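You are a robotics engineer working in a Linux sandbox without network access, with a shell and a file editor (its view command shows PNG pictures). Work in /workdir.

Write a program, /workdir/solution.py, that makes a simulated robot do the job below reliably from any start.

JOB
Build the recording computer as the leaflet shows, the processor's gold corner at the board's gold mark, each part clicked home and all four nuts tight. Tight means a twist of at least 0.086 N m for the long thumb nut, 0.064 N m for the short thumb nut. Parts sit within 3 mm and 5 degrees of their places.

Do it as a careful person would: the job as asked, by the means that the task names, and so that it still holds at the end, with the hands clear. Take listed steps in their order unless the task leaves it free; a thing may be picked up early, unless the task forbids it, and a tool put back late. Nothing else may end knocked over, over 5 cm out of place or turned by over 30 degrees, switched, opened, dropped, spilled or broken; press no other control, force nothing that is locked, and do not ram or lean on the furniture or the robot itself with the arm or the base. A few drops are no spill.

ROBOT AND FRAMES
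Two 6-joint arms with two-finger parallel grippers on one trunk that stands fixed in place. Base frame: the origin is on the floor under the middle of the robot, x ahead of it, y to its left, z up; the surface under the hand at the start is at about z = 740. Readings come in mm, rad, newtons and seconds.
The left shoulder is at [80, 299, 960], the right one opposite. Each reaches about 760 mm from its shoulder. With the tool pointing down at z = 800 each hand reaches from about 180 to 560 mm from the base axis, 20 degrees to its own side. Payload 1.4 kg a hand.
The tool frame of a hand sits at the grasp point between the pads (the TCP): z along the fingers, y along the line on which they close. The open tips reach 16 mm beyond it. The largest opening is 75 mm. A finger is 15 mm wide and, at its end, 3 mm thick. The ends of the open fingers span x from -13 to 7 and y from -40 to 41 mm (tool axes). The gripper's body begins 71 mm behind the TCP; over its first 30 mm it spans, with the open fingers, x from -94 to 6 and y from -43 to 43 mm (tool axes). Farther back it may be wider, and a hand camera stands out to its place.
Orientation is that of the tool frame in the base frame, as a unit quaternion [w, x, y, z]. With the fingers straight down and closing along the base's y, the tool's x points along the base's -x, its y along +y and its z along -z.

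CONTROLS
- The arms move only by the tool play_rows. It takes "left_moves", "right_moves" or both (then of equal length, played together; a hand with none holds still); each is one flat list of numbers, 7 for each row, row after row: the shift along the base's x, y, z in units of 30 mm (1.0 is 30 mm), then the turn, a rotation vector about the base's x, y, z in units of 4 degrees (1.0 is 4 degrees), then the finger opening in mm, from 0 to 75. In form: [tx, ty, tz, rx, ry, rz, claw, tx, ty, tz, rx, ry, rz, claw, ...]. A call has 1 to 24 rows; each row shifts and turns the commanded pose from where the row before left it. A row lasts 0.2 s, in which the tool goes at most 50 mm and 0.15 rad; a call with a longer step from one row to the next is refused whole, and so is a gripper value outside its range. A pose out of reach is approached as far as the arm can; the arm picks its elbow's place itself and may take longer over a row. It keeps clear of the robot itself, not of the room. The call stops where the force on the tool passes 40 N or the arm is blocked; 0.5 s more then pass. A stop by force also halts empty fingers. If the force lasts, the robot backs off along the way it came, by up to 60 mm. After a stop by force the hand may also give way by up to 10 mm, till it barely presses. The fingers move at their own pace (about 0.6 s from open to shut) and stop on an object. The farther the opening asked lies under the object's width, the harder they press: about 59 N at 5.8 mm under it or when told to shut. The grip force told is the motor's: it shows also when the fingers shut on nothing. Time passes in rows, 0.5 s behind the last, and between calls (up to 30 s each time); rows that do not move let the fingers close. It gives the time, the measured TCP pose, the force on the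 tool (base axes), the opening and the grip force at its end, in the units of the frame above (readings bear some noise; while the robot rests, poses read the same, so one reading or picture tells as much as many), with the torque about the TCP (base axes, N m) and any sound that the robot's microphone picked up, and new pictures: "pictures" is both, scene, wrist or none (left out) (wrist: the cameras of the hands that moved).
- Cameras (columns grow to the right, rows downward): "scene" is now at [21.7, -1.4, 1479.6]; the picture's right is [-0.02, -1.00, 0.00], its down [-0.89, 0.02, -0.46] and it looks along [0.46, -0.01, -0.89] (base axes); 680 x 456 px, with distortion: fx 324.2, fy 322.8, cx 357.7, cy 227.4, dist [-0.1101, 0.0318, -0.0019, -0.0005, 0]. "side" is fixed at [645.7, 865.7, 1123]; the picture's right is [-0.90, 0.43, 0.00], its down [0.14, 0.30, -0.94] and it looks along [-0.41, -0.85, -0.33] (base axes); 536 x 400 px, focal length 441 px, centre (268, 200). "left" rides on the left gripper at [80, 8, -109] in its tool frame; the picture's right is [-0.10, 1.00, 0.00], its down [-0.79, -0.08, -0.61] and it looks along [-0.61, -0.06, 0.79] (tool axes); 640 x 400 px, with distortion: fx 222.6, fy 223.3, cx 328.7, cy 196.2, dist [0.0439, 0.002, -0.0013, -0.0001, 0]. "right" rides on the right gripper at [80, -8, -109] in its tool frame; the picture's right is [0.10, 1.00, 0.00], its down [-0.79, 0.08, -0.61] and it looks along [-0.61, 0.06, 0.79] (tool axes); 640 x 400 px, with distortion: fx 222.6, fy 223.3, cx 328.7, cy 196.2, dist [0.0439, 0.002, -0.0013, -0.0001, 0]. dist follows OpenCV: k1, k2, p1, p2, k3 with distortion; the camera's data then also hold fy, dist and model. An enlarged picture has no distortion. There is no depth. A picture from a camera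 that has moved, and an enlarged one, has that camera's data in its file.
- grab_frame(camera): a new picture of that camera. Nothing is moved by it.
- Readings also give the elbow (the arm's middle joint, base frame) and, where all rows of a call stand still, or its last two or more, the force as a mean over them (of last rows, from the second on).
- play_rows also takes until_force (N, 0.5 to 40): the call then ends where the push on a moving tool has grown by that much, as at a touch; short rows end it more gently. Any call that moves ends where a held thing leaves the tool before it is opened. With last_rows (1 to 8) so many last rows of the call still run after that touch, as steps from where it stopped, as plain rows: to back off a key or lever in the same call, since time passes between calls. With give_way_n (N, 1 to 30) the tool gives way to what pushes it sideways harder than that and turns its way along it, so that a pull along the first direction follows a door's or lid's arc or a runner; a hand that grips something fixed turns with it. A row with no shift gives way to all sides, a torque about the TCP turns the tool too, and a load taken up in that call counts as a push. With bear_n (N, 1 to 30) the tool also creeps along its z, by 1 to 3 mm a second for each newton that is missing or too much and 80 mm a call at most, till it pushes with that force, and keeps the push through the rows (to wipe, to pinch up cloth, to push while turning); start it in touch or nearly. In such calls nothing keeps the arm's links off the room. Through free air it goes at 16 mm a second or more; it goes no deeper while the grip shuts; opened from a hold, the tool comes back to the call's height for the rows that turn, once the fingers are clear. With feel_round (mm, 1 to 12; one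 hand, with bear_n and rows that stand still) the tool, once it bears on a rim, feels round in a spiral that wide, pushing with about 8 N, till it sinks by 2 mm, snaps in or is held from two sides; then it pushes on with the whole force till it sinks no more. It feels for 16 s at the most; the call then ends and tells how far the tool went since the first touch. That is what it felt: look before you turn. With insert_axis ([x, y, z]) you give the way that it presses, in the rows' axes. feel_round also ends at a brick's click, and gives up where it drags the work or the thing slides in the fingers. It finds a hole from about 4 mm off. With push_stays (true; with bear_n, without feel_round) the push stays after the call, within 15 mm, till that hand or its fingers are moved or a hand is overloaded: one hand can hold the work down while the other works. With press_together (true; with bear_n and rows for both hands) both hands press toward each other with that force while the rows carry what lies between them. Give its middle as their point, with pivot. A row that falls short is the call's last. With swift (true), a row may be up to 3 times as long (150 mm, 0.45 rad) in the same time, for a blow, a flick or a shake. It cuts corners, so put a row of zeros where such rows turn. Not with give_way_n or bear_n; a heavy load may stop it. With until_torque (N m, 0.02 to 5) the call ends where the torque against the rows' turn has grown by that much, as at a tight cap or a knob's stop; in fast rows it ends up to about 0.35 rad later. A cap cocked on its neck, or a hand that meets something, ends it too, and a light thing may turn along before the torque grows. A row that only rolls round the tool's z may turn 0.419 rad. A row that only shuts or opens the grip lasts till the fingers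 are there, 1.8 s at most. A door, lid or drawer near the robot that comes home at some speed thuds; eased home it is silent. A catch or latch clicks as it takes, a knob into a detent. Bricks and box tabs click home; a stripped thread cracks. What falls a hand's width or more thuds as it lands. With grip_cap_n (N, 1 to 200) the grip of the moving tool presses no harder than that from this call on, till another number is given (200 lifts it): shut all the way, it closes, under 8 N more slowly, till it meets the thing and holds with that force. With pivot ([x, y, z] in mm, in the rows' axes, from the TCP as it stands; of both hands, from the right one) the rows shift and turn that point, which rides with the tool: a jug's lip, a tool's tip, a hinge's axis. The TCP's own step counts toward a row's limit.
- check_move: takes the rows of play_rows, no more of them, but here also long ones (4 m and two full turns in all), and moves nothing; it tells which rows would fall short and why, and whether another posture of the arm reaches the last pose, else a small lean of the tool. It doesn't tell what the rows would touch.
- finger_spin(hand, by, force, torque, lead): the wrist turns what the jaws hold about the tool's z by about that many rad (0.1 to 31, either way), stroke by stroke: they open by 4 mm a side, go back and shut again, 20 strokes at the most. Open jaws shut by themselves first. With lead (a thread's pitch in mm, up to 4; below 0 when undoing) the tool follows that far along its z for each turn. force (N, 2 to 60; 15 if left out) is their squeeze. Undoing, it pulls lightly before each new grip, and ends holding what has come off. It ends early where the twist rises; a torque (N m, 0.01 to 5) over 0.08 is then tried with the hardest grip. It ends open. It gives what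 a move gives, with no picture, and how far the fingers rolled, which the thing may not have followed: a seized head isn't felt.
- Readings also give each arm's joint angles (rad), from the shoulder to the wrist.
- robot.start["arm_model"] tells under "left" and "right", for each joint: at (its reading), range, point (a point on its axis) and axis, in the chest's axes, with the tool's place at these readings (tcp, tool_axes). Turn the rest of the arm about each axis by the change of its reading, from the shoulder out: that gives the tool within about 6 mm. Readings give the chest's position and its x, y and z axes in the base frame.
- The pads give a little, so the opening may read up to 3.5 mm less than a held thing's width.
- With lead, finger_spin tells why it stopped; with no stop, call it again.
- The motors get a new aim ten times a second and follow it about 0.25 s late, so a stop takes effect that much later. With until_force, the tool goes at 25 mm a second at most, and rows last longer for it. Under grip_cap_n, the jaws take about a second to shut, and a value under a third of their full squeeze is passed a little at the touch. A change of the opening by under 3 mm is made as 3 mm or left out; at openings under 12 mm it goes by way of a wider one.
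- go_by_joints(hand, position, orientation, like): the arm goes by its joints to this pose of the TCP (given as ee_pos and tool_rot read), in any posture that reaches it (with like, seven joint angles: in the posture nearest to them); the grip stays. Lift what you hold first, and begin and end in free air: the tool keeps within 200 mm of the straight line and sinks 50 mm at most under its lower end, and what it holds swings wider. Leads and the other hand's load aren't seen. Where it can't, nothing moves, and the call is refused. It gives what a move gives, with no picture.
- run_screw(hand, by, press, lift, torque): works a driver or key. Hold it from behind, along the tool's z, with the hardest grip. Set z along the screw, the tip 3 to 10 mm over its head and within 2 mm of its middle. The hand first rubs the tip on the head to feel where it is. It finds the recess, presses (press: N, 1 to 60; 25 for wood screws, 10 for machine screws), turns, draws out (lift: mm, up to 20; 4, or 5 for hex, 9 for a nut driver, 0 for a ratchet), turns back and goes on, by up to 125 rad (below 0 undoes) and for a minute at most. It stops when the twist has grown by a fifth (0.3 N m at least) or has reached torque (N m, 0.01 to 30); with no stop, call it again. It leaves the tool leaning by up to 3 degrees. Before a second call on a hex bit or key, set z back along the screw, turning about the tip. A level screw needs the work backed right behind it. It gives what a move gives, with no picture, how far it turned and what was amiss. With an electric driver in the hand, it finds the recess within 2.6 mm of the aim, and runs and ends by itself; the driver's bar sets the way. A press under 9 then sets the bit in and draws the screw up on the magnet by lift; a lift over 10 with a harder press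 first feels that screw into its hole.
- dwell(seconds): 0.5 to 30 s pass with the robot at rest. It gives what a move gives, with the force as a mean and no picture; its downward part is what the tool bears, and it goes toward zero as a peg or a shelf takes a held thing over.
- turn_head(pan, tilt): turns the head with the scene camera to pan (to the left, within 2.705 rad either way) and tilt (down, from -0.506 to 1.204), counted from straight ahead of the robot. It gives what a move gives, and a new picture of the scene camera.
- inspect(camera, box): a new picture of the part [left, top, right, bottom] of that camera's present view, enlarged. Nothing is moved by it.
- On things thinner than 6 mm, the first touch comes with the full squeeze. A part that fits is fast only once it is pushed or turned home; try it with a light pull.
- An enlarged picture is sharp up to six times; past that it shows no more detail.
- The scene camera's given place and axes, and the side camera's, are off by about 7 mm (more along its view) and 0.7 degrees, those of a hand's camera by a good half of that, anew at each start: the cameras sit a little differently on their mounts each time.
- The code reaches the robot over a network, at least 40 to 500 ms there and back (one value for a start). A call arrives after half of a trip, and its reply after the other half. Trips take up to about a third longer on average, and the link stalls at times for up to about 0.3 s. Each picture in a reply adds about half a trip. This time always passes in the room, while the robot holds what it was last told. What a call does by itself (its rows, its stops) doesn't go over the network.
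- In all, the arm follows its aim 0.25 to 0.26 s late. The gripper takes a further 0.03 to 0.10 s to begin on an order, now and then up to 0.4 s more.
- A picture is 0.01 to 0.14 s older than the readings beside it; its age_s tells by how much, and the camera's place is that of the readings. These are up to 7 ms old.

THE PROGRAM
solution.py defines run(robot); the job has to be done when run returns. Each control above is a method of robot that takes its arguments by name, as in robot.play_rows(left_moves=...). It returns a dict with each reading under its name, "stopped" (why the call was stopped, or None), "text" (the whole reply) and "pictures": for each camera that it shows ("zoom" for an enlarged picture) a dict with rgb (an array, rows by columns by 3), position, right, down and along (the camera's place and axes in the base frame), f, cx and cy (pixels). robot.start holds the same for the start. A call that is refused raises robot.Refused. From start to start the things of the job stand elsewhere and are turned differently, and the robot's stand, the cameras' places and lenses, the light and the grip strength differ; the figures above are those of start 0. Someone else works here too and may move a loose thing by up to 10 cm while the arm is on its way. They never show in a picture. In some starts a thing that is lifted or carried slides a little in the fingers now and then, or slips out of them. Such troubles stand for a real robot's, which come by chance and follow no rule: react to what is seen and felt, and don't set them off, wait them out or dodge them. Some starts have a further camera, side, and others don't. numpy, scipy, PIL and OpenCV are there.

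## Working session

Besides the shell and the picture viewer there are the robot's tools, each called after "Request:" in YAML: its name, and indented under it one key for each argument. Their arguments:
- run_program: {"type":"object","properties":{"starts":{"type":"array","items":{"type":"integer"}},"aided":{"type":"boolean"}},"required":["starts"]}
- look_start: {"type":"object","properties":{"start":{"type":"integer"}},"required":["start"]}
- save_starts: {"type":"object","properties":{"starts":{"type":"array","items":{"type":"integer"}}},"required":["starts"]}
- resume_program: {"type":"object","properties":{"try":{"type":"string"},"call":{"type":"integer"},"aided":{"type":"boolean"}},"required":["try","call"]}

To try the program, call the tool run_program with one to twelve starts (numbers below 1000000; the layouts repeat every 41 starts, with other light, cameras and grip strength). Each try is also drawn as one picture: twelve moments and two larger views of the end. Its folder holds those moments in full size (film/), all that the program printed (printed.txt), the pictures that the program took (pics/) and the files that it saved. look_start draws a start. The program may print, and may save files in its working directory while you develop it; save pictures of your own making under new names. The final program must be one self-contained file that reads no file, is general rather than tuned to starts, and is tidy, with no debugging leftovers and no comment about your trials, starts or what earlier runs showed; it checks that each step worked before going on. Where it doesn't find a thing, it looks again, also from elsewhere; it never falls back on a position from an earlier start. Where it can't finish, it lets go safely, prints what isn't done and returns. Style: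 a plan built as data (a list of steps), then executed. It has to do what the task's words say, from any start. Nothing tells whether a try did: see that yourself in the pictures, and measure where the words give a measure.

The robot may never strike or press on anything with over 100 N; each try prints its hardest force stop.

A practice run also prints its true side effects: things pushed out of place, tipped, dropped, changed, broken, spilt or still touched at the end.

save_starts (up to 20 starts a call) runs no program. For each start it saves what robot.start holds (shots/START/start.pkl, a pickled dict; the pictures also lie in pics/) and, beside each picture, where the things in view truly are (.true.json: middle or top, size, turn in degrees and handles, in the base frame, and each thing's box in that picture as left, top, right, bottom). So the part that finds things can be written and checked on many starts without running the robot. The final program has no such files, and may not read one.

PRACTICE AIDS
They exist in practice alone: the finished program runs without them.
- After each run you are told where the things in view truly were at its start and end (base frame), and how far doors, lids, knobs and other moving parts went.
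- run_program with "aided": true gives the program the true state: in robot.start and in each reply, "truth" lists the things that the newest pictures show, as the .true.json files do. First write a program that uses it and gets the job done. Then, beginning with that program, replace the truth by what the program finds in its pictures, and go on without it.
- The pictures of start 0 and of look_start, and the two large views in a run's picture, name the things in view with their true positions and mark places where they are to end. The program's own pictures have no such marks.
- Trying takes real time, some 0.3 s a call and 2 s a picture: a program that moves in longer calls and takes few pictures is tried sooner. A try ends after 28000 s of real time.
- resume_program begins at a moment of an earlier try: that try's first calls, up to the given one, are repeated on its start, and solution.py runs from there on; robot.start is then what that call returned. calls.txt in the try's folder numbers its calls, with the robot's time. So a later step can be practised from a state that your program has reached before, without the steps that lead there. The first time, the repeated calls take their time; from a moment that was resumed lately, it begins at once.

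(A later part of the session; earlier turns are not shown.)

```bash
cd /workdir; wc src/*; cat src/h_skills.py
```

```text
      0       0       0 src/__pycache__
    257    1167    9232 src/a_geometry.py
    279    1839   12959 src/b_models.py
    450    3018   23820 src/c_vision.py
    155    1045    8505 src/d_finding.py
     27     107    1338 src/devlog.py
    344    2185   17078 src/e_arm.py
    219    1446   12534 src/f_bench.py
    282    2176   17036 src/g_planning.py
    387    2360   20324 src/h_skills.py
      6      71     395 src/header.txt
     89     445    3656 src/i_job.py
   2495   15859  126877 total
from g_planning import *

CALIBRATION_VIEWS = [(0.5, 0, (330, 330, 950)), (-0.5, 0.3, (420, 400, 930)), (1.2, 0, (360, 200, 930)), (0.5, 0, (330, 330, 950))]
SEARCH_SPOTS = [(175, y) for y in (-330, -150, -500, 330, 500, 100)] + list(itertools.product((380, 590), (-400, 400, 0)))
PITCH = 0.7         # mm that a nut sinks in a turn
FIRM = 27.0         # N with which a part is pushed till it clicks
GENTLE = 9.0        # N with which a part without a catch is pushed down
SQUEEZE = 34.0      # N of the grip that turns a nut; the fingers slip on it at about 0.22 N m
TIGHT = 0.15        # N m at which a nut counts as tight
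PECKS = [(r * np.cos(a), r * np.sin(a)) for r, a in zip((0.8, 0.8, 0.8, 1.5, 1.5, 1.5), rad([0, 120, 240, 60, 180, 300]))]


# ---------------------------------------------------------------- what the hands can do

class Worker:
    """Moves, takes, seats and tightens, and checks each of these."""

    def __init__(self, robot, kinds):
        self.rig = Rig(robot)
        self.bench = Bench(self.rig, kinds)
        self.spoiled = []           # arms and tool poses with which something went wrong in the present step
        self.attempt = None         # the arm and tool pose that are being tried

    # moving

    @staticmethod
    def parking(arm):
        return downward(-0.3 * arm.side, 0.15, (215, -560 * arm.side, 1000))

    def other(self, arm):
        return self.rig.arms[arm is self.rig.arms[0]]

    def check(self, arm, reply, target=None):
        """Makes sure that a move has kept the held thing and has arrived."""
        if arm.held and not arm.has_hold():
            raise Astray(f"the {arm.held.kind.name} has left the hand")
        if target is not None and (reply["stopped"] not in (None, "out of reach") or np.dot(apart(arm.pose, target), (1, 3)) > 18):
            arm.play([arm.reading])
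            raise Trouble(f"the {arm.hand} arm did not get there: {reply['stopped']}")

    def move(self, arm, target, pace=8.0, mm=None):
        """A short, straight move; it ends within so many mm if these are given."""
        self.check(arm, arm.go(target, pace), target)
        if mm:
            arm.settle(target, mm)

    def travel(self, arm, target, opening=None, alone=True):
        """Goes to a pose on a way clear of all things; the other arm makes room first."""
        other = self.other(arm)
        if alone and not other.held:
            self.park(other)
        arm.command, arm.trail = arm.reading, np.zeros(6)
        arm.opening = arm.opening if opening is None else opening
        way = find_way(arm, target, self.bench.bodies(arm.held) + other.bodies(other.pose))
        LOG(" travel", arm.hand, len(way), target[:3, 3], "tilt %.0f" % np.degrees(np.arccos(np.clip(-target[2, 2], -1, 1))))
        self.check(arm, arm.play([tool_pose(arm.side, q) for q in way]), target)

    def park(self, arm):
        if apart(arm.pose, self.parking(arm))[0] > 45:
            self.travel(arm, self.parking(arm), alone=False)

    # looking

    def prepare(self):
        """Clears the head's view, surveys the table and teaches each arm where it truly is."""
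        for arm in self.rig.arms:
            arm.go(self.parking(arm), 36)
        self.bench.survey()
        for arm in self.rig.arms:
            for count, (yaw, tilt, (x, y, z)) in enumerate(CALIBRATION_VIEWS):
                self.travel(arm, downward(yaw * arm.side, tilt, (x, -y * arm.side, z)))
                if not count:
                    arm.find_mount()
                self.bench.look(arm)
        self.search()

    def survey(self):
        for arm in self.rig.arms:
            self.park(arm)
        self.bench.survey()

    def view(self, point, *things):
        """Takes a hand's camera to a point, or to the things there. Gives the arm and its picture."""
        found = viewpoint(self.bench, np.array(point, float), *things)
        if not found:
            return None, None
        self.travel(*found, 75)
        return found[0], self.bench.look(found[0])

    def search(self):
        """Looks with the hands' cameras for the parts that the head has not found."""
        for spot in SEARCH_SPOTS:
            picture = self.bench.missing() and self.view((*spot, TABLE))[1]
            if picture:
                self.bench.things += Finder(picture, self.bench.bodies(), self.bench.ghosts).parts(self.bench.missing())
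                SHOT(picture, self.bench.bodies(), "search")

    def sight(self, arm, thing, mm):
        """Finds a resting thing precisely with a hand's camera, and gives its pose."""
        picture = self.bench.look(arm)
        if not self.bench.sight(arm, thing, mm):
            found = self.bench.seek(picture, thing)
            trouble = Trouble if found and norm(found.middle - thing.middle) < 15 else Astray
            raise trouble(f"the {thing.kind.name} is not as it was seen")
        return thing.pose

    # taking and putting

    def take(self, thing, stance, grasp, planner):
        """Takes a thing, from its rest or from the other hand, with the tool at a pose in the thing's frame."""
        arm, giver, pose = stance.arm, self.bench.holder(), thing.pose
        self.attempt = arm, stance.tool
        self.travel(arm, stance.away(1.5 * HOVER if giver else HOVER) @ pose @ grasp, opening_for(stance.grasp, 6 if giver else 4))
        for mm, doubt in ((14, 5), (0, 1.5)):
            pose = self.bench.sight_held(arm, giver, pose, doubt) if giver else self.sight(arm, thing, doubt)
            actual = Stance(arm, stance.grasp, pose, grasp @ inv(stance.grasp.pose))
            if not giver and (arm.calibration.room(actual.tool) < 0 or np.isinf(planner.tightness(actual, grace=2))):
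                raise Trouble(f"the {thing.kind.name} needs another grasp")
            self.move(arm, stance.away(mm) @ actual.tool, 6, 0.7 + mm / 20)
        arm.grip(0)
        LOG(" grip", arm.hand, arm.width, stance.grasp.width, "F", arm.read("force"), ST(pose @ grasp, arm.pose))
        if not -3.8 < arm.width - stance.grasp.width < 2.5:
            self.let_go(arm, opening_for(stance.grasp), stance.away(HOVER))
            raise Astray(f"the {thing.kind.name} was not caught")
        centred = shift(z=-12) @ inv(grasp)
        arm.hold = shift(z=12) @ nudged(centred, step_to(centred, shift(z=-12) @ inv(arm.pose) @ pose) * (0, 1, 0, 1, 0, 1))
        arm.held, arm.grasped = thing, (arm.hold, 1.0 if giver or thing.rest.mm > 2 else 0.15, arm.width)
        if giver:
            self.let_go(giver, min(giver.width + 12, 75), shift(*-1.5 * HOVER * giver.pose[:3, 2]))
            self.park(giver)
        else:
            self.move(arm, stance.away(HOVER) @ arm.pose)
        self.check(arm, None)
        self.bench.check_hold(arm, [arm.close_up(thing.surround(8))])

    def let_go(self, arm, opening, retreat):
        """Opens the fingers and makes a move away."""
        arm.held = None
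        arm.grip(opening)
        self.move(arm, retreat @ arm.pose)

    def put_down(self, arm, place):
        """Sets the held thing down on the table, turned as in a pose."""
        thing = arm.held
        place = shift(z=TABLE - apply(place, thing.kind.shape.wire)[:, 2].min()) @ place
        self.attempt = arm, place @ inv(arm.hold)
        self.travel(arm, shift(z=HOVER) @ place @ inv(arm.hold))
        self.bench.look(arm)
        self.bench.check_hold(arm, [arm.close_up(thing.surround(8))])
        self.move(arm, shift(z=4) @ place @ inv(arm.hold), 8, 1.0)
        self.check(arm, arm.go(shift(z=-0.5) @ place @ inv(arm.hold), 1.5, until_force=12))
        self.let_go(arm, min(arm.width + 9, 75), shift(z=HOVER))
        thing.eye = thing.middle + Z
        thing.rest = min((rest for rest in thing.kind.rests if rest.height == 0), key=lambda rest: place[2, :3] @ rest.down,
                         default=thing.rest)
        thing.pose = thing.settled()

    def lay_aside(self, arm):
        """Puts the held thing down wherever that can be done."""
        thing = arm.held
        obstacles = self.bench.bodies(thing) + SURROUNDINGS
        for tilt, yaw, spot in itertools.product((0, 0.3, 0.6), (0, 0.8, -0.8), free_spots(self.bench, thing)):
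            place = downward(yaw, tilt, (*spot, 0)) @ arm.hold
            place = shift(z=TABLE - apply(place, thing.kind.shape.wire)[:, 2].min()) @ place
            tool = place @ inv(arm.hold)
            if arm.calibration.room(tool) > 0.1 and clearance(arm.bodies(tool, 75), obstacles, 1) > 0:
                return self.put_down(arm, place)
        raise Trouble(f"there is no room for the {thing.kind.name}")

    def choose(self, step):
        """The part for a step, its planner and the stances by which it gets to its seat."""
        holder, seat = self.bench.holder(), self.bench.frame.pose @ step.seat
        things = [holder.held] if holder else [t for t in self.bench.things if t.kind is step.kind and t.seat is None]
        if not things:
            self.search()
            self.bench.ghosts.clear()
            raise (Astray if step.kind in self.bench.missing() else Trouble)(f"no {step.kind.name} was in sight")
        best = np.inf, None
        for least, thing in itertools.product((1.0, -2.0), sorted(things, key=lambda thing: norm(thing.middle - seat[:3, 3]))):
            if best[0] < (2.5 if least > 0 else np.inf):
                break
            planner = Planner(self.bench, thing, seat, step.rise, self.spoiled, least)
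            cost, stances = planner.route(holder)
            best = (cost, (thing, planner, stances)) if cost < best[0] else best
        LOG("route %.1f" % best[0], best[1] and [s.arm.hand[0] + "a" * s.in_air + "%.0f" % np.degrees(np.arccos(np.clip(-s.tool[2, 2], -1, 1))) for s in best[1][2]])
        if best[1]:
            return best[1]
        if holder:
            self.lay_aside(holder)
        else:
            arm, _ = self.view(things[0].middle, things[0])
            if arm:
                self.sight(arm, things[0], 5)
        raise Trouble(f"the {step.kind.name} cannot be brought to its place as it lies")

    def fetch(self, step):
        """Gets the part for a step into the hand that will seat it. Gives that arm and the part's pose in the frame."""
        thing, planner, stances = self.choose(step)
        frame, planned = self.bench.frame.pose, thing.pose
        for take, put in zip(stances[::2], stances[1::2]):
            grasp = inv(planned) @ take.tool
            if take.arm.held is not thing:
                self.take(thing, take, grasp, planner)
            planned = put.tool @ inv(grasp)
            self.attempt = put.arm, put.tool
            if put is stances[-1]:
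                return put.arm, inv(frame) @ planned
            if put.in_air:
                self.travel(put.arm, planned @ inv(put.arm.hold))
            else:
                self.put_down(put.arm, planned)
                thing.pose = planned = put.place
                thing.rest = min((rest for rest in thing.kind.rests if rest.height == 0), key=lambda rest: planned[2, :3] @ rest.down)

    # seating

    def align(self, arm, seat, rise):
        """Brings the held part just over its seat. Gives the seat's pose as that arm sees it."""
        thing = arm.held
        foot = thing.kind.shape.wire
        self.bench.follow_frame()
        self.travel(arm, shift(z=rise + HOVER) @ self.bench.frame.pose @ seat @ inv(arm.hold))
        for _ in range(5):
            pictures, frame = self.bench.views(arm, np.vstack([thing.surround(6), thing.surround(2, self.bench.frame.pose @ seat)]))
            self.bench.check_hold(arm, pictures)
            target = shift(z=rise + 3) @ frame @ seat
            miss = norm((apply(thing.pose, foot) - apply(target, foot)) * (1, 1, 0.4), axis=1).max()
            LOG("  miss %.2f" % miss, ST(target, thing.pose))
            if arm.calibration.room(target @ inv(arm.hold)) < 0:
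                raise Trouble(f"the {thing.kind.name} has turned in the hand")
            if miss > 2.5:
                self.move(arm, target @ inv(arm.hold), 6, 0.8)
            else:
                arm.settle(target @ inv(arm.hold), 0.5)
                break
        return frame @ seat

    def sink(self, arm, level, step):
        """Lowers the held part towards a level of the tool, at first only just past the rim; True if it got down."""
        rim = step.rise - step.thread
        for depth, allowed in [(rim - 5.5, 3.2)] * (rim > 8) + [(-1.5, 5 if step.clicks else min(0.4 * rim, 3.5) + 1.5)]:
            if arm.pose[2, 3] - level[2, 3] > depth + 1:
                self.check(arm, arm.go(shift(z=depth) @ level, 2, until_force=12))
            LOG(" lower", "h %.1f" % (arm.pose[2, 3] - level[2, 3]), "F", arm.read("force"), arm.read("wrist_torque") * 10, ST(level, arm.pose), self.rig.sounds)
            if arm.pose[2, 3] - level[2, 3] > depth + allowed:
                return False
        return True

    def lower(self, arm, goal, step):
        """Lowers the held part into its seat; where it meets the rim, it feels round or tries close by. True if it got down."""
        level = goal @ inv(arm.hold)
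        if self.sink(arm, level, step):
            return True
        if step.clicks:
            arm.feel(3)
            return self.sink(arm, level, step)
        for x, y in PECKS:
            self.move(arm, shift(x, y, step.rise - step.thread + 2.5) @ level, 4, 0.6)
            if self.sink(arm, shift(x, y) @ level, step):
                return True
        return False

    def press(self, arm, goal, most):
        """Pushes the held part straight down ever harder, till it clicks or so many newtons bear on it."""
        level, force = goal @ inv(arm.hold), np.zeros(3)
        level = shift(z=max(arm.pose[2, 3] - level[2, 3] - 1, 0)) @ level
        for _ in range(12):
            felt, clicked, command = arm.read("force"), "snap" in self.rig.sounds, arm.command
            force += np.r_[0.5 * (felt - np.clip(felt, -3, 3))[:2], -3.5]
            reply = arm.follow([level], force=force)
            LOG("  press", force, arm.read("force"), arm.read("wrist_torque") * 10, ST(goal @ inv(arm.hold), arm.pose), self.rig.sounds, reply["stopped"])
            if reply["stopped"] == "out of reach":
                arm.command = command
            if clicked or reply["stopped"] or min(felt[2], arm.read("force")[2]) > most:
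                break
        level = shift(z=0.5) @ goal @ inv(arm.hold) if "snap" in self.rig.sounds else level
        self.check(arm, arm.play([arm.command_for(level, force * share * (not reply["stopped"])) for share in (0.7, 0.4, 0.15, 0)]))

    def fit(self, step):
        """Fetches a part and seats it; a nut is only put on its stud."""
        arm, seat = self.fetch(step)
        thing, rested = arm.held, shift(z=step.thread)
        for tries in range(3):
            goal = rested @ self.align(arm, seat, step.rise)
            self.rig.sounds = ""
            down = self.lower(arm, goal, step)
            if down and not step.thread:
                self.press(arm, goal, FIRM if step.clicks else GENTLE)
            if "snap" in self.rig.sounds or down and not step.clicks:
                break
            self.move(arm, shift(z=step.rise + 12) @ goal @ inv(arm.hold), 4)
            arm.grasped = arm.hold, 1.0, arm.grasped[2]
        else:
            raise Trouble(f"the {thing.kind.name} does not go home")
        self.let_go(arm, min(arm.grasped[2] + 8, 75), shift(z=HOVER))
        thing.seat, thing.pose = rested @ seat, self.bench.frame.pose @ rested @ seat
        self.bench.follow_frame()
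        self.confirm(arm, thing, step)

    def confirm(self, arm, thing, step):
        """Checks by eye that a part that has been let go sits in its seat; if not, it counts as loose again."""
        off = self.bench.measure(arm, thing, thing.seat, 1.5, 1.5)
        if off is None:
            self.bench.things.remove(thing)
            raise Astray(f"the {thing.kind.name} is not in its seat")
        lean = np.degrees(np.arccos(min(off[2, 2], 1)))
        if norm(off[:2, 3]) > 2 + step.clicks or off[2, 3] > (3 if step.clicks or step.thread else 1.6) or lean > 4:
            thing.pose, thing.seat, thing.eye = thing.pose @ off, None, thing.middle + Z
            thing.rest = Rest(-Z, thing.pose[2, 3] - TABLE, 2, 2.5)
            raise Trouble(f"the {thing.kind.name} sits askew")

    # screwing

    def stroke(self, arm, poses, axis):
        """Grips a nut at the first of the poses, turns it through them and lets go. True if it resisted."""
        arm.grip(0, SQUEEZE)
        if not 15 < arm.width < 21.5:
            self.let_go(arm, 28, shift(z=HOVER))
            raise Astray("the nut is not between the fingers")
        reply = arm.follow(poses[1:], until_torque=TIGHT)
        twist = arm.read("wrist_torque")[2] + np.cross(arm.pose[:3, 3] - axis, arm.read("force"))[2] / 1000
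        LOG("  stroke %.2f" % twist, "F", arm.read("force"), arm.width, ST(poses[-1], arm.pose), self.rig.sounds, reply["stopped"])
        arm.grip(28)
        return twist > TIGHT or reply["stopped"] not in (None, "out of reach")

    def wind(self, arm, poses, axis, turns):
        """Turns a nut, stroke by stroke, till it resists twice in a row or for so many turns. Gives them and whether it did."""
        made, resisted = 0.0, 0
        while True:
            resisted = resisted + 1 if self.stroke(arm, poses, axis) else 0
            reached = int(np.argmin([apart(arm.pose, pose)[1] for pose in poses]))
            made += reached * apart(*poses[:2])[1] / 360
            if resisted > 1 or made > turns:
                return made, resisted > 0
            self.check(arm, arm.follow(poses[reached::-1]), poses[0])

    def tighten(self, step):
        """Screws a nut down till the fingers slip on it, and checks that it has sunk onto its seat."""
        nut = next((thing for thing in self.bench.things if thing.kind is step.kind and thing.seat is not None
                    and apart(thing.seat, step.seat)[0] < 12), None)
        if not nut:
            self.fit(step)
            return self.tighten(step)
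        self.bench.follow_frame()
        frame, seat = self.bench.frame.pose, step.seat
        found = Planner(self.bench, nut, frame @ seat, 0, self.spoiled).stroke()
        if not found:
            raise Trouble("there is no room to turn the nut")
        (stance, span), height = found, nut.seat[2, 3] - seat[2, 3]
        arm, self.attempt = stance.arm, (stance.arm, stance.tool)
        arc = [inv(frame) @ about((frame @ seat)[:3, 3], turn(Z * -a)) @ stance.tool
               for a in np.linspace(0, span, math.ceil(span / 0.14) + 1)]
        LOG("strokes", arm.hand, round(np.degrees(span)), height)
        for _ in range(3):
            self.travel(arm, shift(z=HOVER) @ frame @ arc[0], 28)
            frame = self.bench.views(arm, nut.surround(15))[1]
            self.move(arm, frame @ arc[0], 6, 1.0)
            arm.trail = np.zeros(6)
            turns, resisted = self.wind(arm, [frame @ tool for tool in arc], (frame @ seat)[:3, 3], max(height, 0) / PITCH + 2)
            self.move(arm, shift(z=HOVER) @ arm.pose)
            self.bench.follow_frame()
            nut.seat = shift(z=max(height - turns * PITCH, 0) / 2) @ seat
            nut.pose = self.bench.frame.pose @ nut.seat
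            off = self.bench.measure(arm, nut, seat, 0.3, (0.2, 0.2, 2.5))
            if off is None:
                self.bench.things.remove(nut)
                raise Astray("the nut has left its stud")
            if off[2, 3] < 1.8 and (resisted or height < 1.8):
                nut.seat = seat
                return
            height, nut.seat = off[2, 3], shift(z=off[2, 3]) @ seat
        raise Trouble("the nut does not get tight")

    # coming back from trouble

    def recover(self, trouble):
        """Brings hands and knowledge into a state from which a step can be tried again."""
        self.spoiled += [self.attempt] if self.attempt else []
        self.attempt = None
        for arm in self.rig.arms:
            if arm.held and not arm.has_hold():
                self.bench.things.remove(arm.held)
                arm.held = None
            if not arm.held and arm.opening == 0:
                arm.grip(arm.width + 10)
        if isinstance(trouble, Astray):
            self.survey()wc: src/__pycache__: Is a directory
```

```bash
cd /workdir; cat src/e_arm.py; cat src/i_job.py
```

```text
from d_finding import *


# ---------------------------------------------------------------- kinematics

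UPPER_ARM, FOREARM, ELBOW_BEND, WRIST = 264.0, 252.24, 0.2402, 74.0
WRIST_TO_TOOL = np.array([44.0, 0.0, 166.3])
LOWEST = np.array([-2.583, -1.535, 0.035, -1.535, 0.035, -2.059])
HIGHEST = np.array([3.019, 2.059, 3.054, 1.535, 3.106, 2.059])
GIVE = rad([0.14, 0.14, 0.27, 3.7, 3.7, 3.7])       # how far a joint yields to 1 N m
PLAY = rad(0.12)                                    # half the backlash of a joint
TRAIL = np.r_[rad([3] * 3), [20] * 3]               # the most that a command is corrected
HAND_CORNERS = np.array([(x, y, z) for x, half, z in ((0, 40, 14), (0, 44, -30), (8, 44, -70), (-50, 44, -50), (-96, 44, -70),
                                                      (100, 26, -120)) for y in (-half, 0, half)])


def joint_places(side, q):
    """Shoulder, elbow and the two wrist points."""
    angles = np.array([q[1], q[1] + q[2] - ELBOW_BEND, q[1] + q[2] + q[3]])
    lengths = np.array([UPPER_ARM, FOREARM, WRIST])
    out, up = (np.r_[0, np.cumsum(lengths * part(angles))] for part in (np.sin, np.cos))
    return np.c_[60 + (20 + out) * np.cos(q[0]), side * ((20 + out) * np.sin(q[0]) - 300), 960 + up]


def tool_pose(side, q):
    T = turn(Z * side * q[0]) @ turn(Y * (q[1] + q[2] + q[3])) @ turn(X * side * (q[4] - PI / 2)) @ turn(Z * side * q[5])
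    return at(T, joint_places(side, q)[3] + T[:3, :3] @ WRIST_TO_TOOL)


def joints_for(side, T):
    """The joint angles for tool poses; the arm is stretched for those out of reach."""
    x, y, z = np.moveaxis(T[..., :3, 3] - T[..., :3, :3] @ WRIST_TO_TOOL - (60, -300 * side, 960), -1, 0)
    yaw = np.arctan2(y, x)
    c, s = np.cos(yaw)[..., None], np.sin(yaw)[..., None]
    ahead, aside = c * T[..., 0, :3] + s * T[..., 1, :3], c * T[..., 1, :3] - s * T[..., 0, :3]
    pitch = np.arctan2(ahead[..., 2], T[..., 2, 2]) % (2 * PI)
    out, up = np.hypot(x, y) - 20 - WRIST * np.sin(pitch), z - WRIST * np.cos(pitch)
    cosine = (out * out + up * up - UPPER_ARM ** 2 - FOREARM ** 2) / (2 * UPPER_ARM * FOREARM)
    bend = np.arccos(np.clip(cosine, -1, 1))
    lift = np.arctan2(out, up) - np.arctan2(FOREARM * np.sin(bend), UPPER_ARM + FOREARM * np.cos(bend))
    return np.stack([side * yaw, lift, bend + ELBOW_BEND, pitch - lift - bend - ELBOW_BEND,
                     PI / 2 - side * np.arcsin(np.clip(aside[..., 2], -1, 1)), side * np.arctan2(aside[..., 0], aside[..., 1])], -1)


def room_of(q):
    """How far joint angles are from the limits and the singular poses, even if the arm has to stretch a few mm more."""
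    half = (q[..., 2] - ELBOW_BEND) / 2
    stretch = half - np.arccos(np.minimum(np.cos(half) + 0.007, 1))
    return np.min([np.minimum(q - LOWEST, HIGHEST - q).min(-1), HIGHEST[3] - q[..., 3] - stretch,
                   1.2 - abs(q[..., 4] - PI / 2), 1.4 * half - 0.105], axis=0)


def fold(side, q, T):
    """The gap (mm) between the hand and its own upper arm."""
    out = np.stack([np.cos(q[..., :1]), side * np.sin(q[..., :1]), 0 * q[..., :1]], -1)
    along = out * np.sin(q[..., 1, None, None]) + Z * np.cos(q[..., 1, None, None])
    points = HAND_CORNERS @ np.swapaxes(T[..., :3, :3], -1, -2) + T[..., None, :3, 3] - (60, -300 * side, 960) - 20 * out
    return norm(points - along * np.clip((points * along).sum(-1, keepdims=True), -60, UPPER_ARM), axis=-1).min(-1) - 45


def gravity(side, q):
    """The torque (N m) of the arm's own weight at each joint."""
    places, T = joint_places(side, q), tool_pose(side, q)
    centres = np.vstack([(places[:3] + places[1:]) / 2, places[3], apply(T, (-42, 0, -95))])
    weights = 0.00981 * np.array([1.47, 0.98, 0.47, 0.4, 0.9])
    pitch = np.array([-side * np.sin(q[0]), np.cos(q[0]), 0])
    hinges = [pitch, pitch, pitch, side * np.cross(pitch, unit(places[3] - places[2])), side * T[:3, 2]]
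    levers = [weights[k:] @ (centres[k:] - places[min(k, 3)]) for k in range(5)]
    return np.r_[0, (np.cross(levers, -Z) * hinges).sum(1)]


class Calibration:
    """A Kalman filter on how the true pose of a tool differs from the pose that is read.

    Its state holds six values each for the arm's base, the joints' offsets, their sag, the tool,
    and a rest in each joint that is forgotten as the arm moves on.
    """
    MEAN = np.r_[np.zeros(12), rad([0, 0.03, 0.08, 0.5, 0.7, 0.5]), np.zeros(12)]
    SPREAD = np.r_[rad([1] * 3), [9] * 3, rad([2.5] * 6), rad([0.01, 0.03, 0.06, 0.3, 0.3, 0.1]),
                   rad([0.5] * 3), [1.5] * 3, rad([0.12] * 6)]

    def __init__(self, side, q):
        self.side = side
        self.q = q
        self.heading = np.zeros(6)
        self.state = self.MEAN.copy()
        self.cover = np.diag(self.SPREAD ** 2)

    def slip(self, q, state):
        """True joint angles less those read."""
        offset, sag, _, rest = state[6:].reshape(4, 6)
        load = gravity(self.side, q)
        lean = np.tanh(load / 0.08)
        return offset + sag * load + PLAY * (lean - (1 - abs(lean)) * self.heading) + rest

    def true_pose(self, state=None, q=None):
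        """The true pose of the tool when these joint angles are read."""
        state, q = self.state if state is None else state, self.q if q is None else q
        middle = tool_pose(self.side, q + self.slip(q, state))
        return nudged(np.eye(4), state[:6]) @ middle @ nudged(np.eye(4), state[18:24])

    def bare_joints(self, T):
        return joints_for(self.side, inv(nudged(np.eye(4), self.state[:6])) @ T @ inv(nudged(np.eye(4), self.state[18:24])))

    def joints(self, T):
        """The joint angles that are read when the tool truly is at T."""
        q = self.bare_joints(T)
        return q - self.slip(q, self.state)

    def room(self, T):
        """The room that the joints have left when the tool truly is at these poses."""
        bare = self.bare_joints(T)
        read = bare - self.state[6:12] - self.state[12:18] * (0, 8, 5.5, 0, 0, 0)
        wrist = T[..., :3, 3] - T[..., :3, :3] @ WRIST_TO_TOOL
        room = np.array(np.min([room_of(read), room_of(bare), (wrist[..., 0] - 100) / 400], axis=0))
        bent = (room > 0) & (bare[..., 2] > 2.1)
        room[bent] = np.minimum(room[bent], fold(self.side, bare[bent], T[bent]) / 200)
        return room[()]

    def moved(self, q):
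        change, self.q = q - self.q, q
        self.heading = np.clip(self.heading + change / PLAY, -1, 1)
        keep = np.r_[np.ones(24), np.full(6, np.exp(-norm(change) / 0.8 - min(5 * norm(change), 0.02)))]
        self.state *= keep
        self.cover = self.cover * np.outer(keep, keep) + np.diag((1 - keep ** 2) * self.SPREAD ** 2)

    def slopes(self, state, mount):
        here = self.true_pose(state) @ mount
        steps = np.diag(1e-3 * self.SPREAD)
        return np.array([step_to(here, self.true_pose(state + step) @ mount) for step in steps]).T / steps.diagonal()

    def observe(self, mount, seen, cover):
        """Takes in where a point of the hand was seen; False if that is too unlikely."""
        state = self.state
        for _ in range(2):
            J = self.slopes(state, mount)
            miss = step_to(self.true_pose(state) @ mount, seen) + J @ (state - self.state)
            total = J @ self.cover @ J.T + cover
            gain = np.linalg.solve(total, J @ self.cover).T
            state = self.state + gain @ miss
        if miss @ np.linalg.solve(total, miss) > 150:
            return False
        self.state, self.cover = state, self.cover - gain @ total @ gain.T
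        return True


# ---------------------------------------------------------------- an arm

def between(A, B, mm, angle):
    """Poses on the straight way from A to B, in steps no longer than given."""
    step = step_to(A, B)
    count = max(1, math.ceil(norm(step[3:]) / mm), math.ceil(norm(step[:3]) / angle))
    return [nudged(A, step * k / count) for k in range(1, count + 1)]


class Arm:
    """One arm, moved and read in true poses."""

    def __init__(self, rig, hand):
        self.rig = rig
        self.hand = hand
        self.side = HANDS[hand]
        self.command = self.reading
        self.trail = np.zeros(6)
        self.opening = 75.0
        self.lens = rig.lenses[hand]
        self.mount = inv(self.reading) @ self.lens.pose
        self.calibration = Calibration(self.side, joints_for(self.side, self.reading))
        self.held = None
        self.hold = None            # the held thing's pose in the tool's frame
        self.grasped = None         # the hold as it was taken, how far (mm) that may be off, and the opening then

    def read(self, name):
        return np.array(self.rig.readings[f"{self.hand}_{name}"], float)

    @property
    def reading(self):
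        return at(turn(Rotation.from_quat(np.roll(self.read("tool_rot"), -1)).as_rotvec()), self.read("ee_pos"))

    @property
    def width(self):
        return float(self.read("grip_width"))

    @property
    def pose(self):
        return self.calibration.true_pose()

    def bodies(self, T, opening=None):
        """The hand and the forearm with the tool at a pose."""
        opening = max(self.opening, self.width) if opening is None else opening
        _, elbow, wrist, _ = joint_places(self.side, self.calibration.bare_joints(T))
        return hand_bodies(T, opening) + [(FOREARM_SHAPE, at(swing(Z, elbow - wrist), wrist))]

    def update(self):
        self.calibration.moved(joints_for(self.side, self.reading))
        if self.held:
            self.held.pose = self.pose @ self.hold

    def play(self, commands, opening=None, **options):
        """Plays one row for each commanded pose. Gives the last reply."""
        self.opening = self.opening if opening is None else float(np.clip(opening, 0, 75))
        commands = [T for A, B in zip([self.command] + commands, commands) for T in between(A, B, 48, 0.147)]
        for first in range(0, len(commands), 24):
            path = [self.command] + commands[first:first + 24]
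            steps = [step_to(A, B) for A, B in zip(path, path[1:])]
            rows = [float(v) for step in steps for v in (*step[3:] / 30, *step[:3] / rad(4), self.opening)]
            reply = self.rig.call("play_rows", **{self.hand + "_moves": rows}, **options)
            self.command = path[-1]
            if "lies on the row" in reply["text"]:
                path = [T for A, B in zip(path, path[1:]) for T in between(A, B, 0.3, 0.005)]
                self.command = min(path, key=lambda T: sum(apart(T, self.reading)))
            elif reply["stopped"] or "out of reach" in reply["text"] and sum(apart(self.command, self.reading)) > 4:
                self.command, reply["stopped"] = self.reading, reply["stopped"] or "out of reach"
            if reply["stopped"]:
                break
        return reply

    def command_for(self, T, force):
        """The command under which the tool truly is at a pose while its fingertips push with a force."""
        q = self.calibration.joints(T)
        if np.any(force):
            tips = np.array([apply(tool_pose(self.side, q + step), 12 * Z) for step in 1e-3 * np.eye(7, 6)])
            q = q + GIVE * ((tips[:6] - tips[6]) @ force)
        return nudged(tool_pose(self.side, q), self.trail)

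    def follow(self, poses, opening=None, force=0, **options):
        """Goes through true poses, a row for each."""
        return self.play([self.command_for(T, force) for T in poses], opening, **options)

    def go(self, T, pace=12.0, opening=None, **options):
        """Goes straight to a pose at so many mm a row."""
        return self.follow(between(self.pose, T, pace, pace / 250), opening, **options)

    def settle(self, T, mm):
        """Corrects the command until the tool rests within about so many mm of a pose."""
        for count in range(9):
            miss = step_to(self.pose, T)
            if max(norm(miss[3:] * (1, 1, 0.6)), 70 * norm(miss[:3])) < mm + 0.05 * count:
                break
            self.trail = np.clip(self.trail + 0.6 * miss, -TRAIL, TRAIL)
            if self.follow([T])["stopped"]:
                self.trail = np.zeros(6)
                break

    def feel(self, radius):
        """Lets the robot feel round for a hole below, and eases the push afterwards."""
        up = self.reading[:3, :3] @ self.pose[2, :3]
        reply = self.play([self.command] * 2, bear_n=9, feel_round=radius, insert_axis=(-up).tolist())
        LOG("  felt", [l for l in reply["text"].splitlines() if "touch" in l or "feel" in l], self.read("force"))
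        if not reply["stopped"]:
            reply = self.play([shift(*k * up) @ self.command for k in range(1, 9)], until_force=2)
            LOG("  eased", reply["stopped"], self.read("force"))
        self.command, self.trail = self.reading, np.zeros(6)

    def grip(self, opening, force=200):
        return self.play([self.command], opening, grip_cap_n=force)

    def has_hold(self):
        """Whether the held thing is still between the pads."""
        return abs(self.width - self.grasped[2]) < max(1.5, 0.1 * self.grasped[2]) and self.width > 0.2 * self.grasped[2]

    def picture(self, box, tool=None):
        """An enlarged picture by the hand's camera, with the tool at its own pose unless one is given."""
        shot, tool = self.rig.inspect(self.hand, box), self.pose if tool is None else tool
        return Picture(shot["rgb"], shot["f"], (shot["cx"], shot["cy"]), tool @ self.mount, finger_bodies(tool, self.width))

    def close_up(self, points, tool=None):
        tool = self.pose if tool is None else tool
        return self.picture(self.lens.box(apply(inv(tool @ self.mount), points), 4), tool)

    def find_mount(self):
        """Finds the camera's place on the hand from the outline of the fingers."""
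        views = []
        for opening in (40, 75):
            self.grip(opening)
            picture = self.picture(self.lens.box(apply(inv(self.mount), [(0, -52, 0), (0, 52, 0)]), 0))
            picture.pose, picture.screens = self.mount, []
            views.append((finger_outline(self.width), picture))
        tries = []
        for x, y in itertools.product((-8, -4, 0, 4, 8), (-6, -2, 2, 6)):
            T, total = shift(x, y), 0.0
            for reaches, (shape, picture) in zip(((3, 1.5), (1.5,), (1.5,)), views + views[:1]):
                T, share, _ = fit(shape, T, [picture], [], spread(0.4, 5), reaches, np.eye(4))
                total += share
            tries.append((total, T))
        total, T = max(tries, key=lambda entry: entry[0])
        prior, guess = spread(0.25, 5), np.eye(4)
        for shape, picture in views:
            T, share, prior = fit(shape, T, [picture], [], prior, (0.8, 0.5), guess)
            guess = T
        self.mount = inv(T) @ self.mount
        return share


class Lens:
    """Where points fall in the plain view of a camera."""

    def __init__(self, shot):
        self.pose = camera_pose(shot)
        self.size = np.array(shot["rgb"].shape[1::-1])
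        self.matrix = np.array([[shot["f"], 0, shot["cx"]], [0, shot.get("fy", shot["f"]), shot["cy"]], [0, 0, 1]])
        self.dist = np.array(shot.get("dist", np.zeros(5)), float)

    def pixels(self, points):
        """Pixels of points that are given in the camera's own frame."""
        points = np.array(points, float)
        points[:, 2] = np.maximum(points[:, 2], norm(points[:, :2], axis=1) / 1.8 + 1)
        return cv2.projectPoints(points, np.zeros(3), np.zeros(3), self.matrix, self.dist)[0][:, 0]

    def box(self, points, margin):
        """The smallest box, shaped like the whole view, that shows these points."""
        pixels = np.clip(self.pixels(points), 0, self.size)
        half = self.size * np.clip(((np.ptp(pixels, axis=0) + 2 * margin) / self.size).max(), 1 / 6, 1) / 2
        middle = np.clip((pixels.min(0) + pixels.max(0)) / 2, half, self.size - half)
        return [int(round(v)) for v in np.r_[middle - half, middle + half]]


class Rig:
    """The robot's controls, its newest readings and its two arms."""

    def __init__(self, robot):
        self.robot = robot
        self.readings = {key: value for key, value in robot.start.items() if key != "pictures"}
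        self.lenses = {name: Lens(shot) for name, shot in robot.start["pictures"].items()}
        self.arms = [Arm(self, hand) for hand in HANDS]
        self.sounds = ""

    def ask(self, control, **arguments):
        try:
            reply = getattr(self.robot, control)(**arguments)
        except self.robot.Refused as refusal:
            raise Trouble(f"{control} was refused: {refusal}") from refusal
        self.sounds += "".join(line for line in reply["text"].splitlines() if line.startswith("heard"))
        return reply

    def call(self, control, **arguments):
        reply = self.ask(control, **arguments)
        self.readings.update({key: value for key, value in reply.items() if key != "pictures"})
        for arm in self.arms:
            arm.update()
        return reply

    def inspect(self, camera, box):
        return self.ask("inspect", camera=camera, box=box)["pictures"]["zoom"]
from h_skills import *


# ---------------------------------------------------------------- the plan

@dataclass(eq=False)
class Step:
    name: str
    skill: callable
    kind: Kind
    seat: np.ndarray            # the part's final pose in the frame
    rise: float                 # mm over its seat at which it first meets something
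    clicks: bool = False
    thread: float = 0.0         # mm by which it is screwed down


PLAN = [
    Step("seat the processor", Worker.fit, PROCESSOR, shift(0, 50, 30.9), 3.5),
    Step("seat the heat sink", Worker.fit, HEAT_SINK, shift(0, 50, 36.6), 17),
    *(Step(f"screw on long nut {n}", Worker.tighten, LONG_NUT, shift(x, y, 43.6), 13.7, thread=4.5)
      for n, (x, y) in enumerate(STUDS, 1)),
    Step("click in the fan", Worker.fit, FAN, shift(0, 50, 73), 5, True),
    *(Step(f"click in memory stick {n}", Worker.fit, MEMORY, shift(x, y, 26.5), 6, True)
      for n, (x, y) in enumerate(MEMORY_SLOTS, 1)),
    Step("click in the chip cooler", Worker.fit, CHIP_COOLER, shift(82, -82, 26.4), 5, True),
    Step("click in the graphics card", Worker.fit, GRAPHICS, shift(*POSTS[0], 29.9), 10, True),
    Step("click in the sound card", Worker.fit, SOUND, shift(*POSTS[1], 29.9), 10, True),
    *(Step(f"screw on short nut {n}", Worker.tighten, SHORT_NUT, shift(x, y, 92.8), 9.2, thread=4.2)
      for n, (x, y) in enumerate(POSTS, 1)),
    *(Step(f"click in drive {n}", Worker.fit, DRIVE, shift(x, y, 13) @ turn(Z * PI), 20, True)
      for n, (x, y) in enumerate(BAYS, 1)),
]
TRIES = 8
TRIES = 4  # dev


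def next_step(worker, left):
    """The next step; of like parts, the one that goes in farthest away, so that the others are not in its way."""
    return max((step for step in left if step.kind is left[0].kind), key=lambda step: (worker.bench.frame.pose @ step.seat)[0, 3])


def carry_out(worker, step):
    """Does a step, and tries it again in another way when it goes wrong."""
    worker.spoiled, last = [], None
    for _ in range(TRIES):
        try:
            if last:
                worker.recover(last)
            return step.skill(worker, step)
        except Trouble as trouble:
            LOG("TROUBLE", type(trouble).__name__, trouble)
            last = trouble
    raise last


def withdraw(worker):
    """Puts down what is held and takes the hands clear."""
    for arm in sorted(worker.rig.arms, key=lambda arm: not arm.held):
        try:
            if arm.held and arm.has_hold():
                worker.lay_aside(arm)
            worker.park(arm)
        except Trouble as trouble:
            print(f"The {arm.hand} arm stays where it is: {trouble}.")


def run(robot):
    # final: worker, left = Worker(robot, [step.kind for step in PLAN]), list(PLAN)
    worker, left = RESUME(robot, lambda spy: Worker(spy, [step.kind for step in PLAN]), PLAN)  # dev
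    try:
        if len(left) == len(PLAN) and not worker.bench.frame:  # dev
            worker.prepare()  # dev
        # final: worker.prepare()
        while left:
            step = next_step(worker, left)
            MARK((worker, [PLAN.index(step) for step in left]), step.name)
            try:  # dev
                carry_out(worker, step)  # dev
            except Trouble as trouble:  # dev
                print("FAILED", step.name, trouble)  # dev
                LOG("FAILED", step.name)
                withdraw(worker)  # dev
            # final: carry_out(worker, step)
            left.remove(step)
    except Trouble as trouble:
        print(f"Given up: {trouble}. Not done: {', '.join(step.name for step in left)}.")
    withdraw(worker)
    if not left:
        print("The computer is built.")
```

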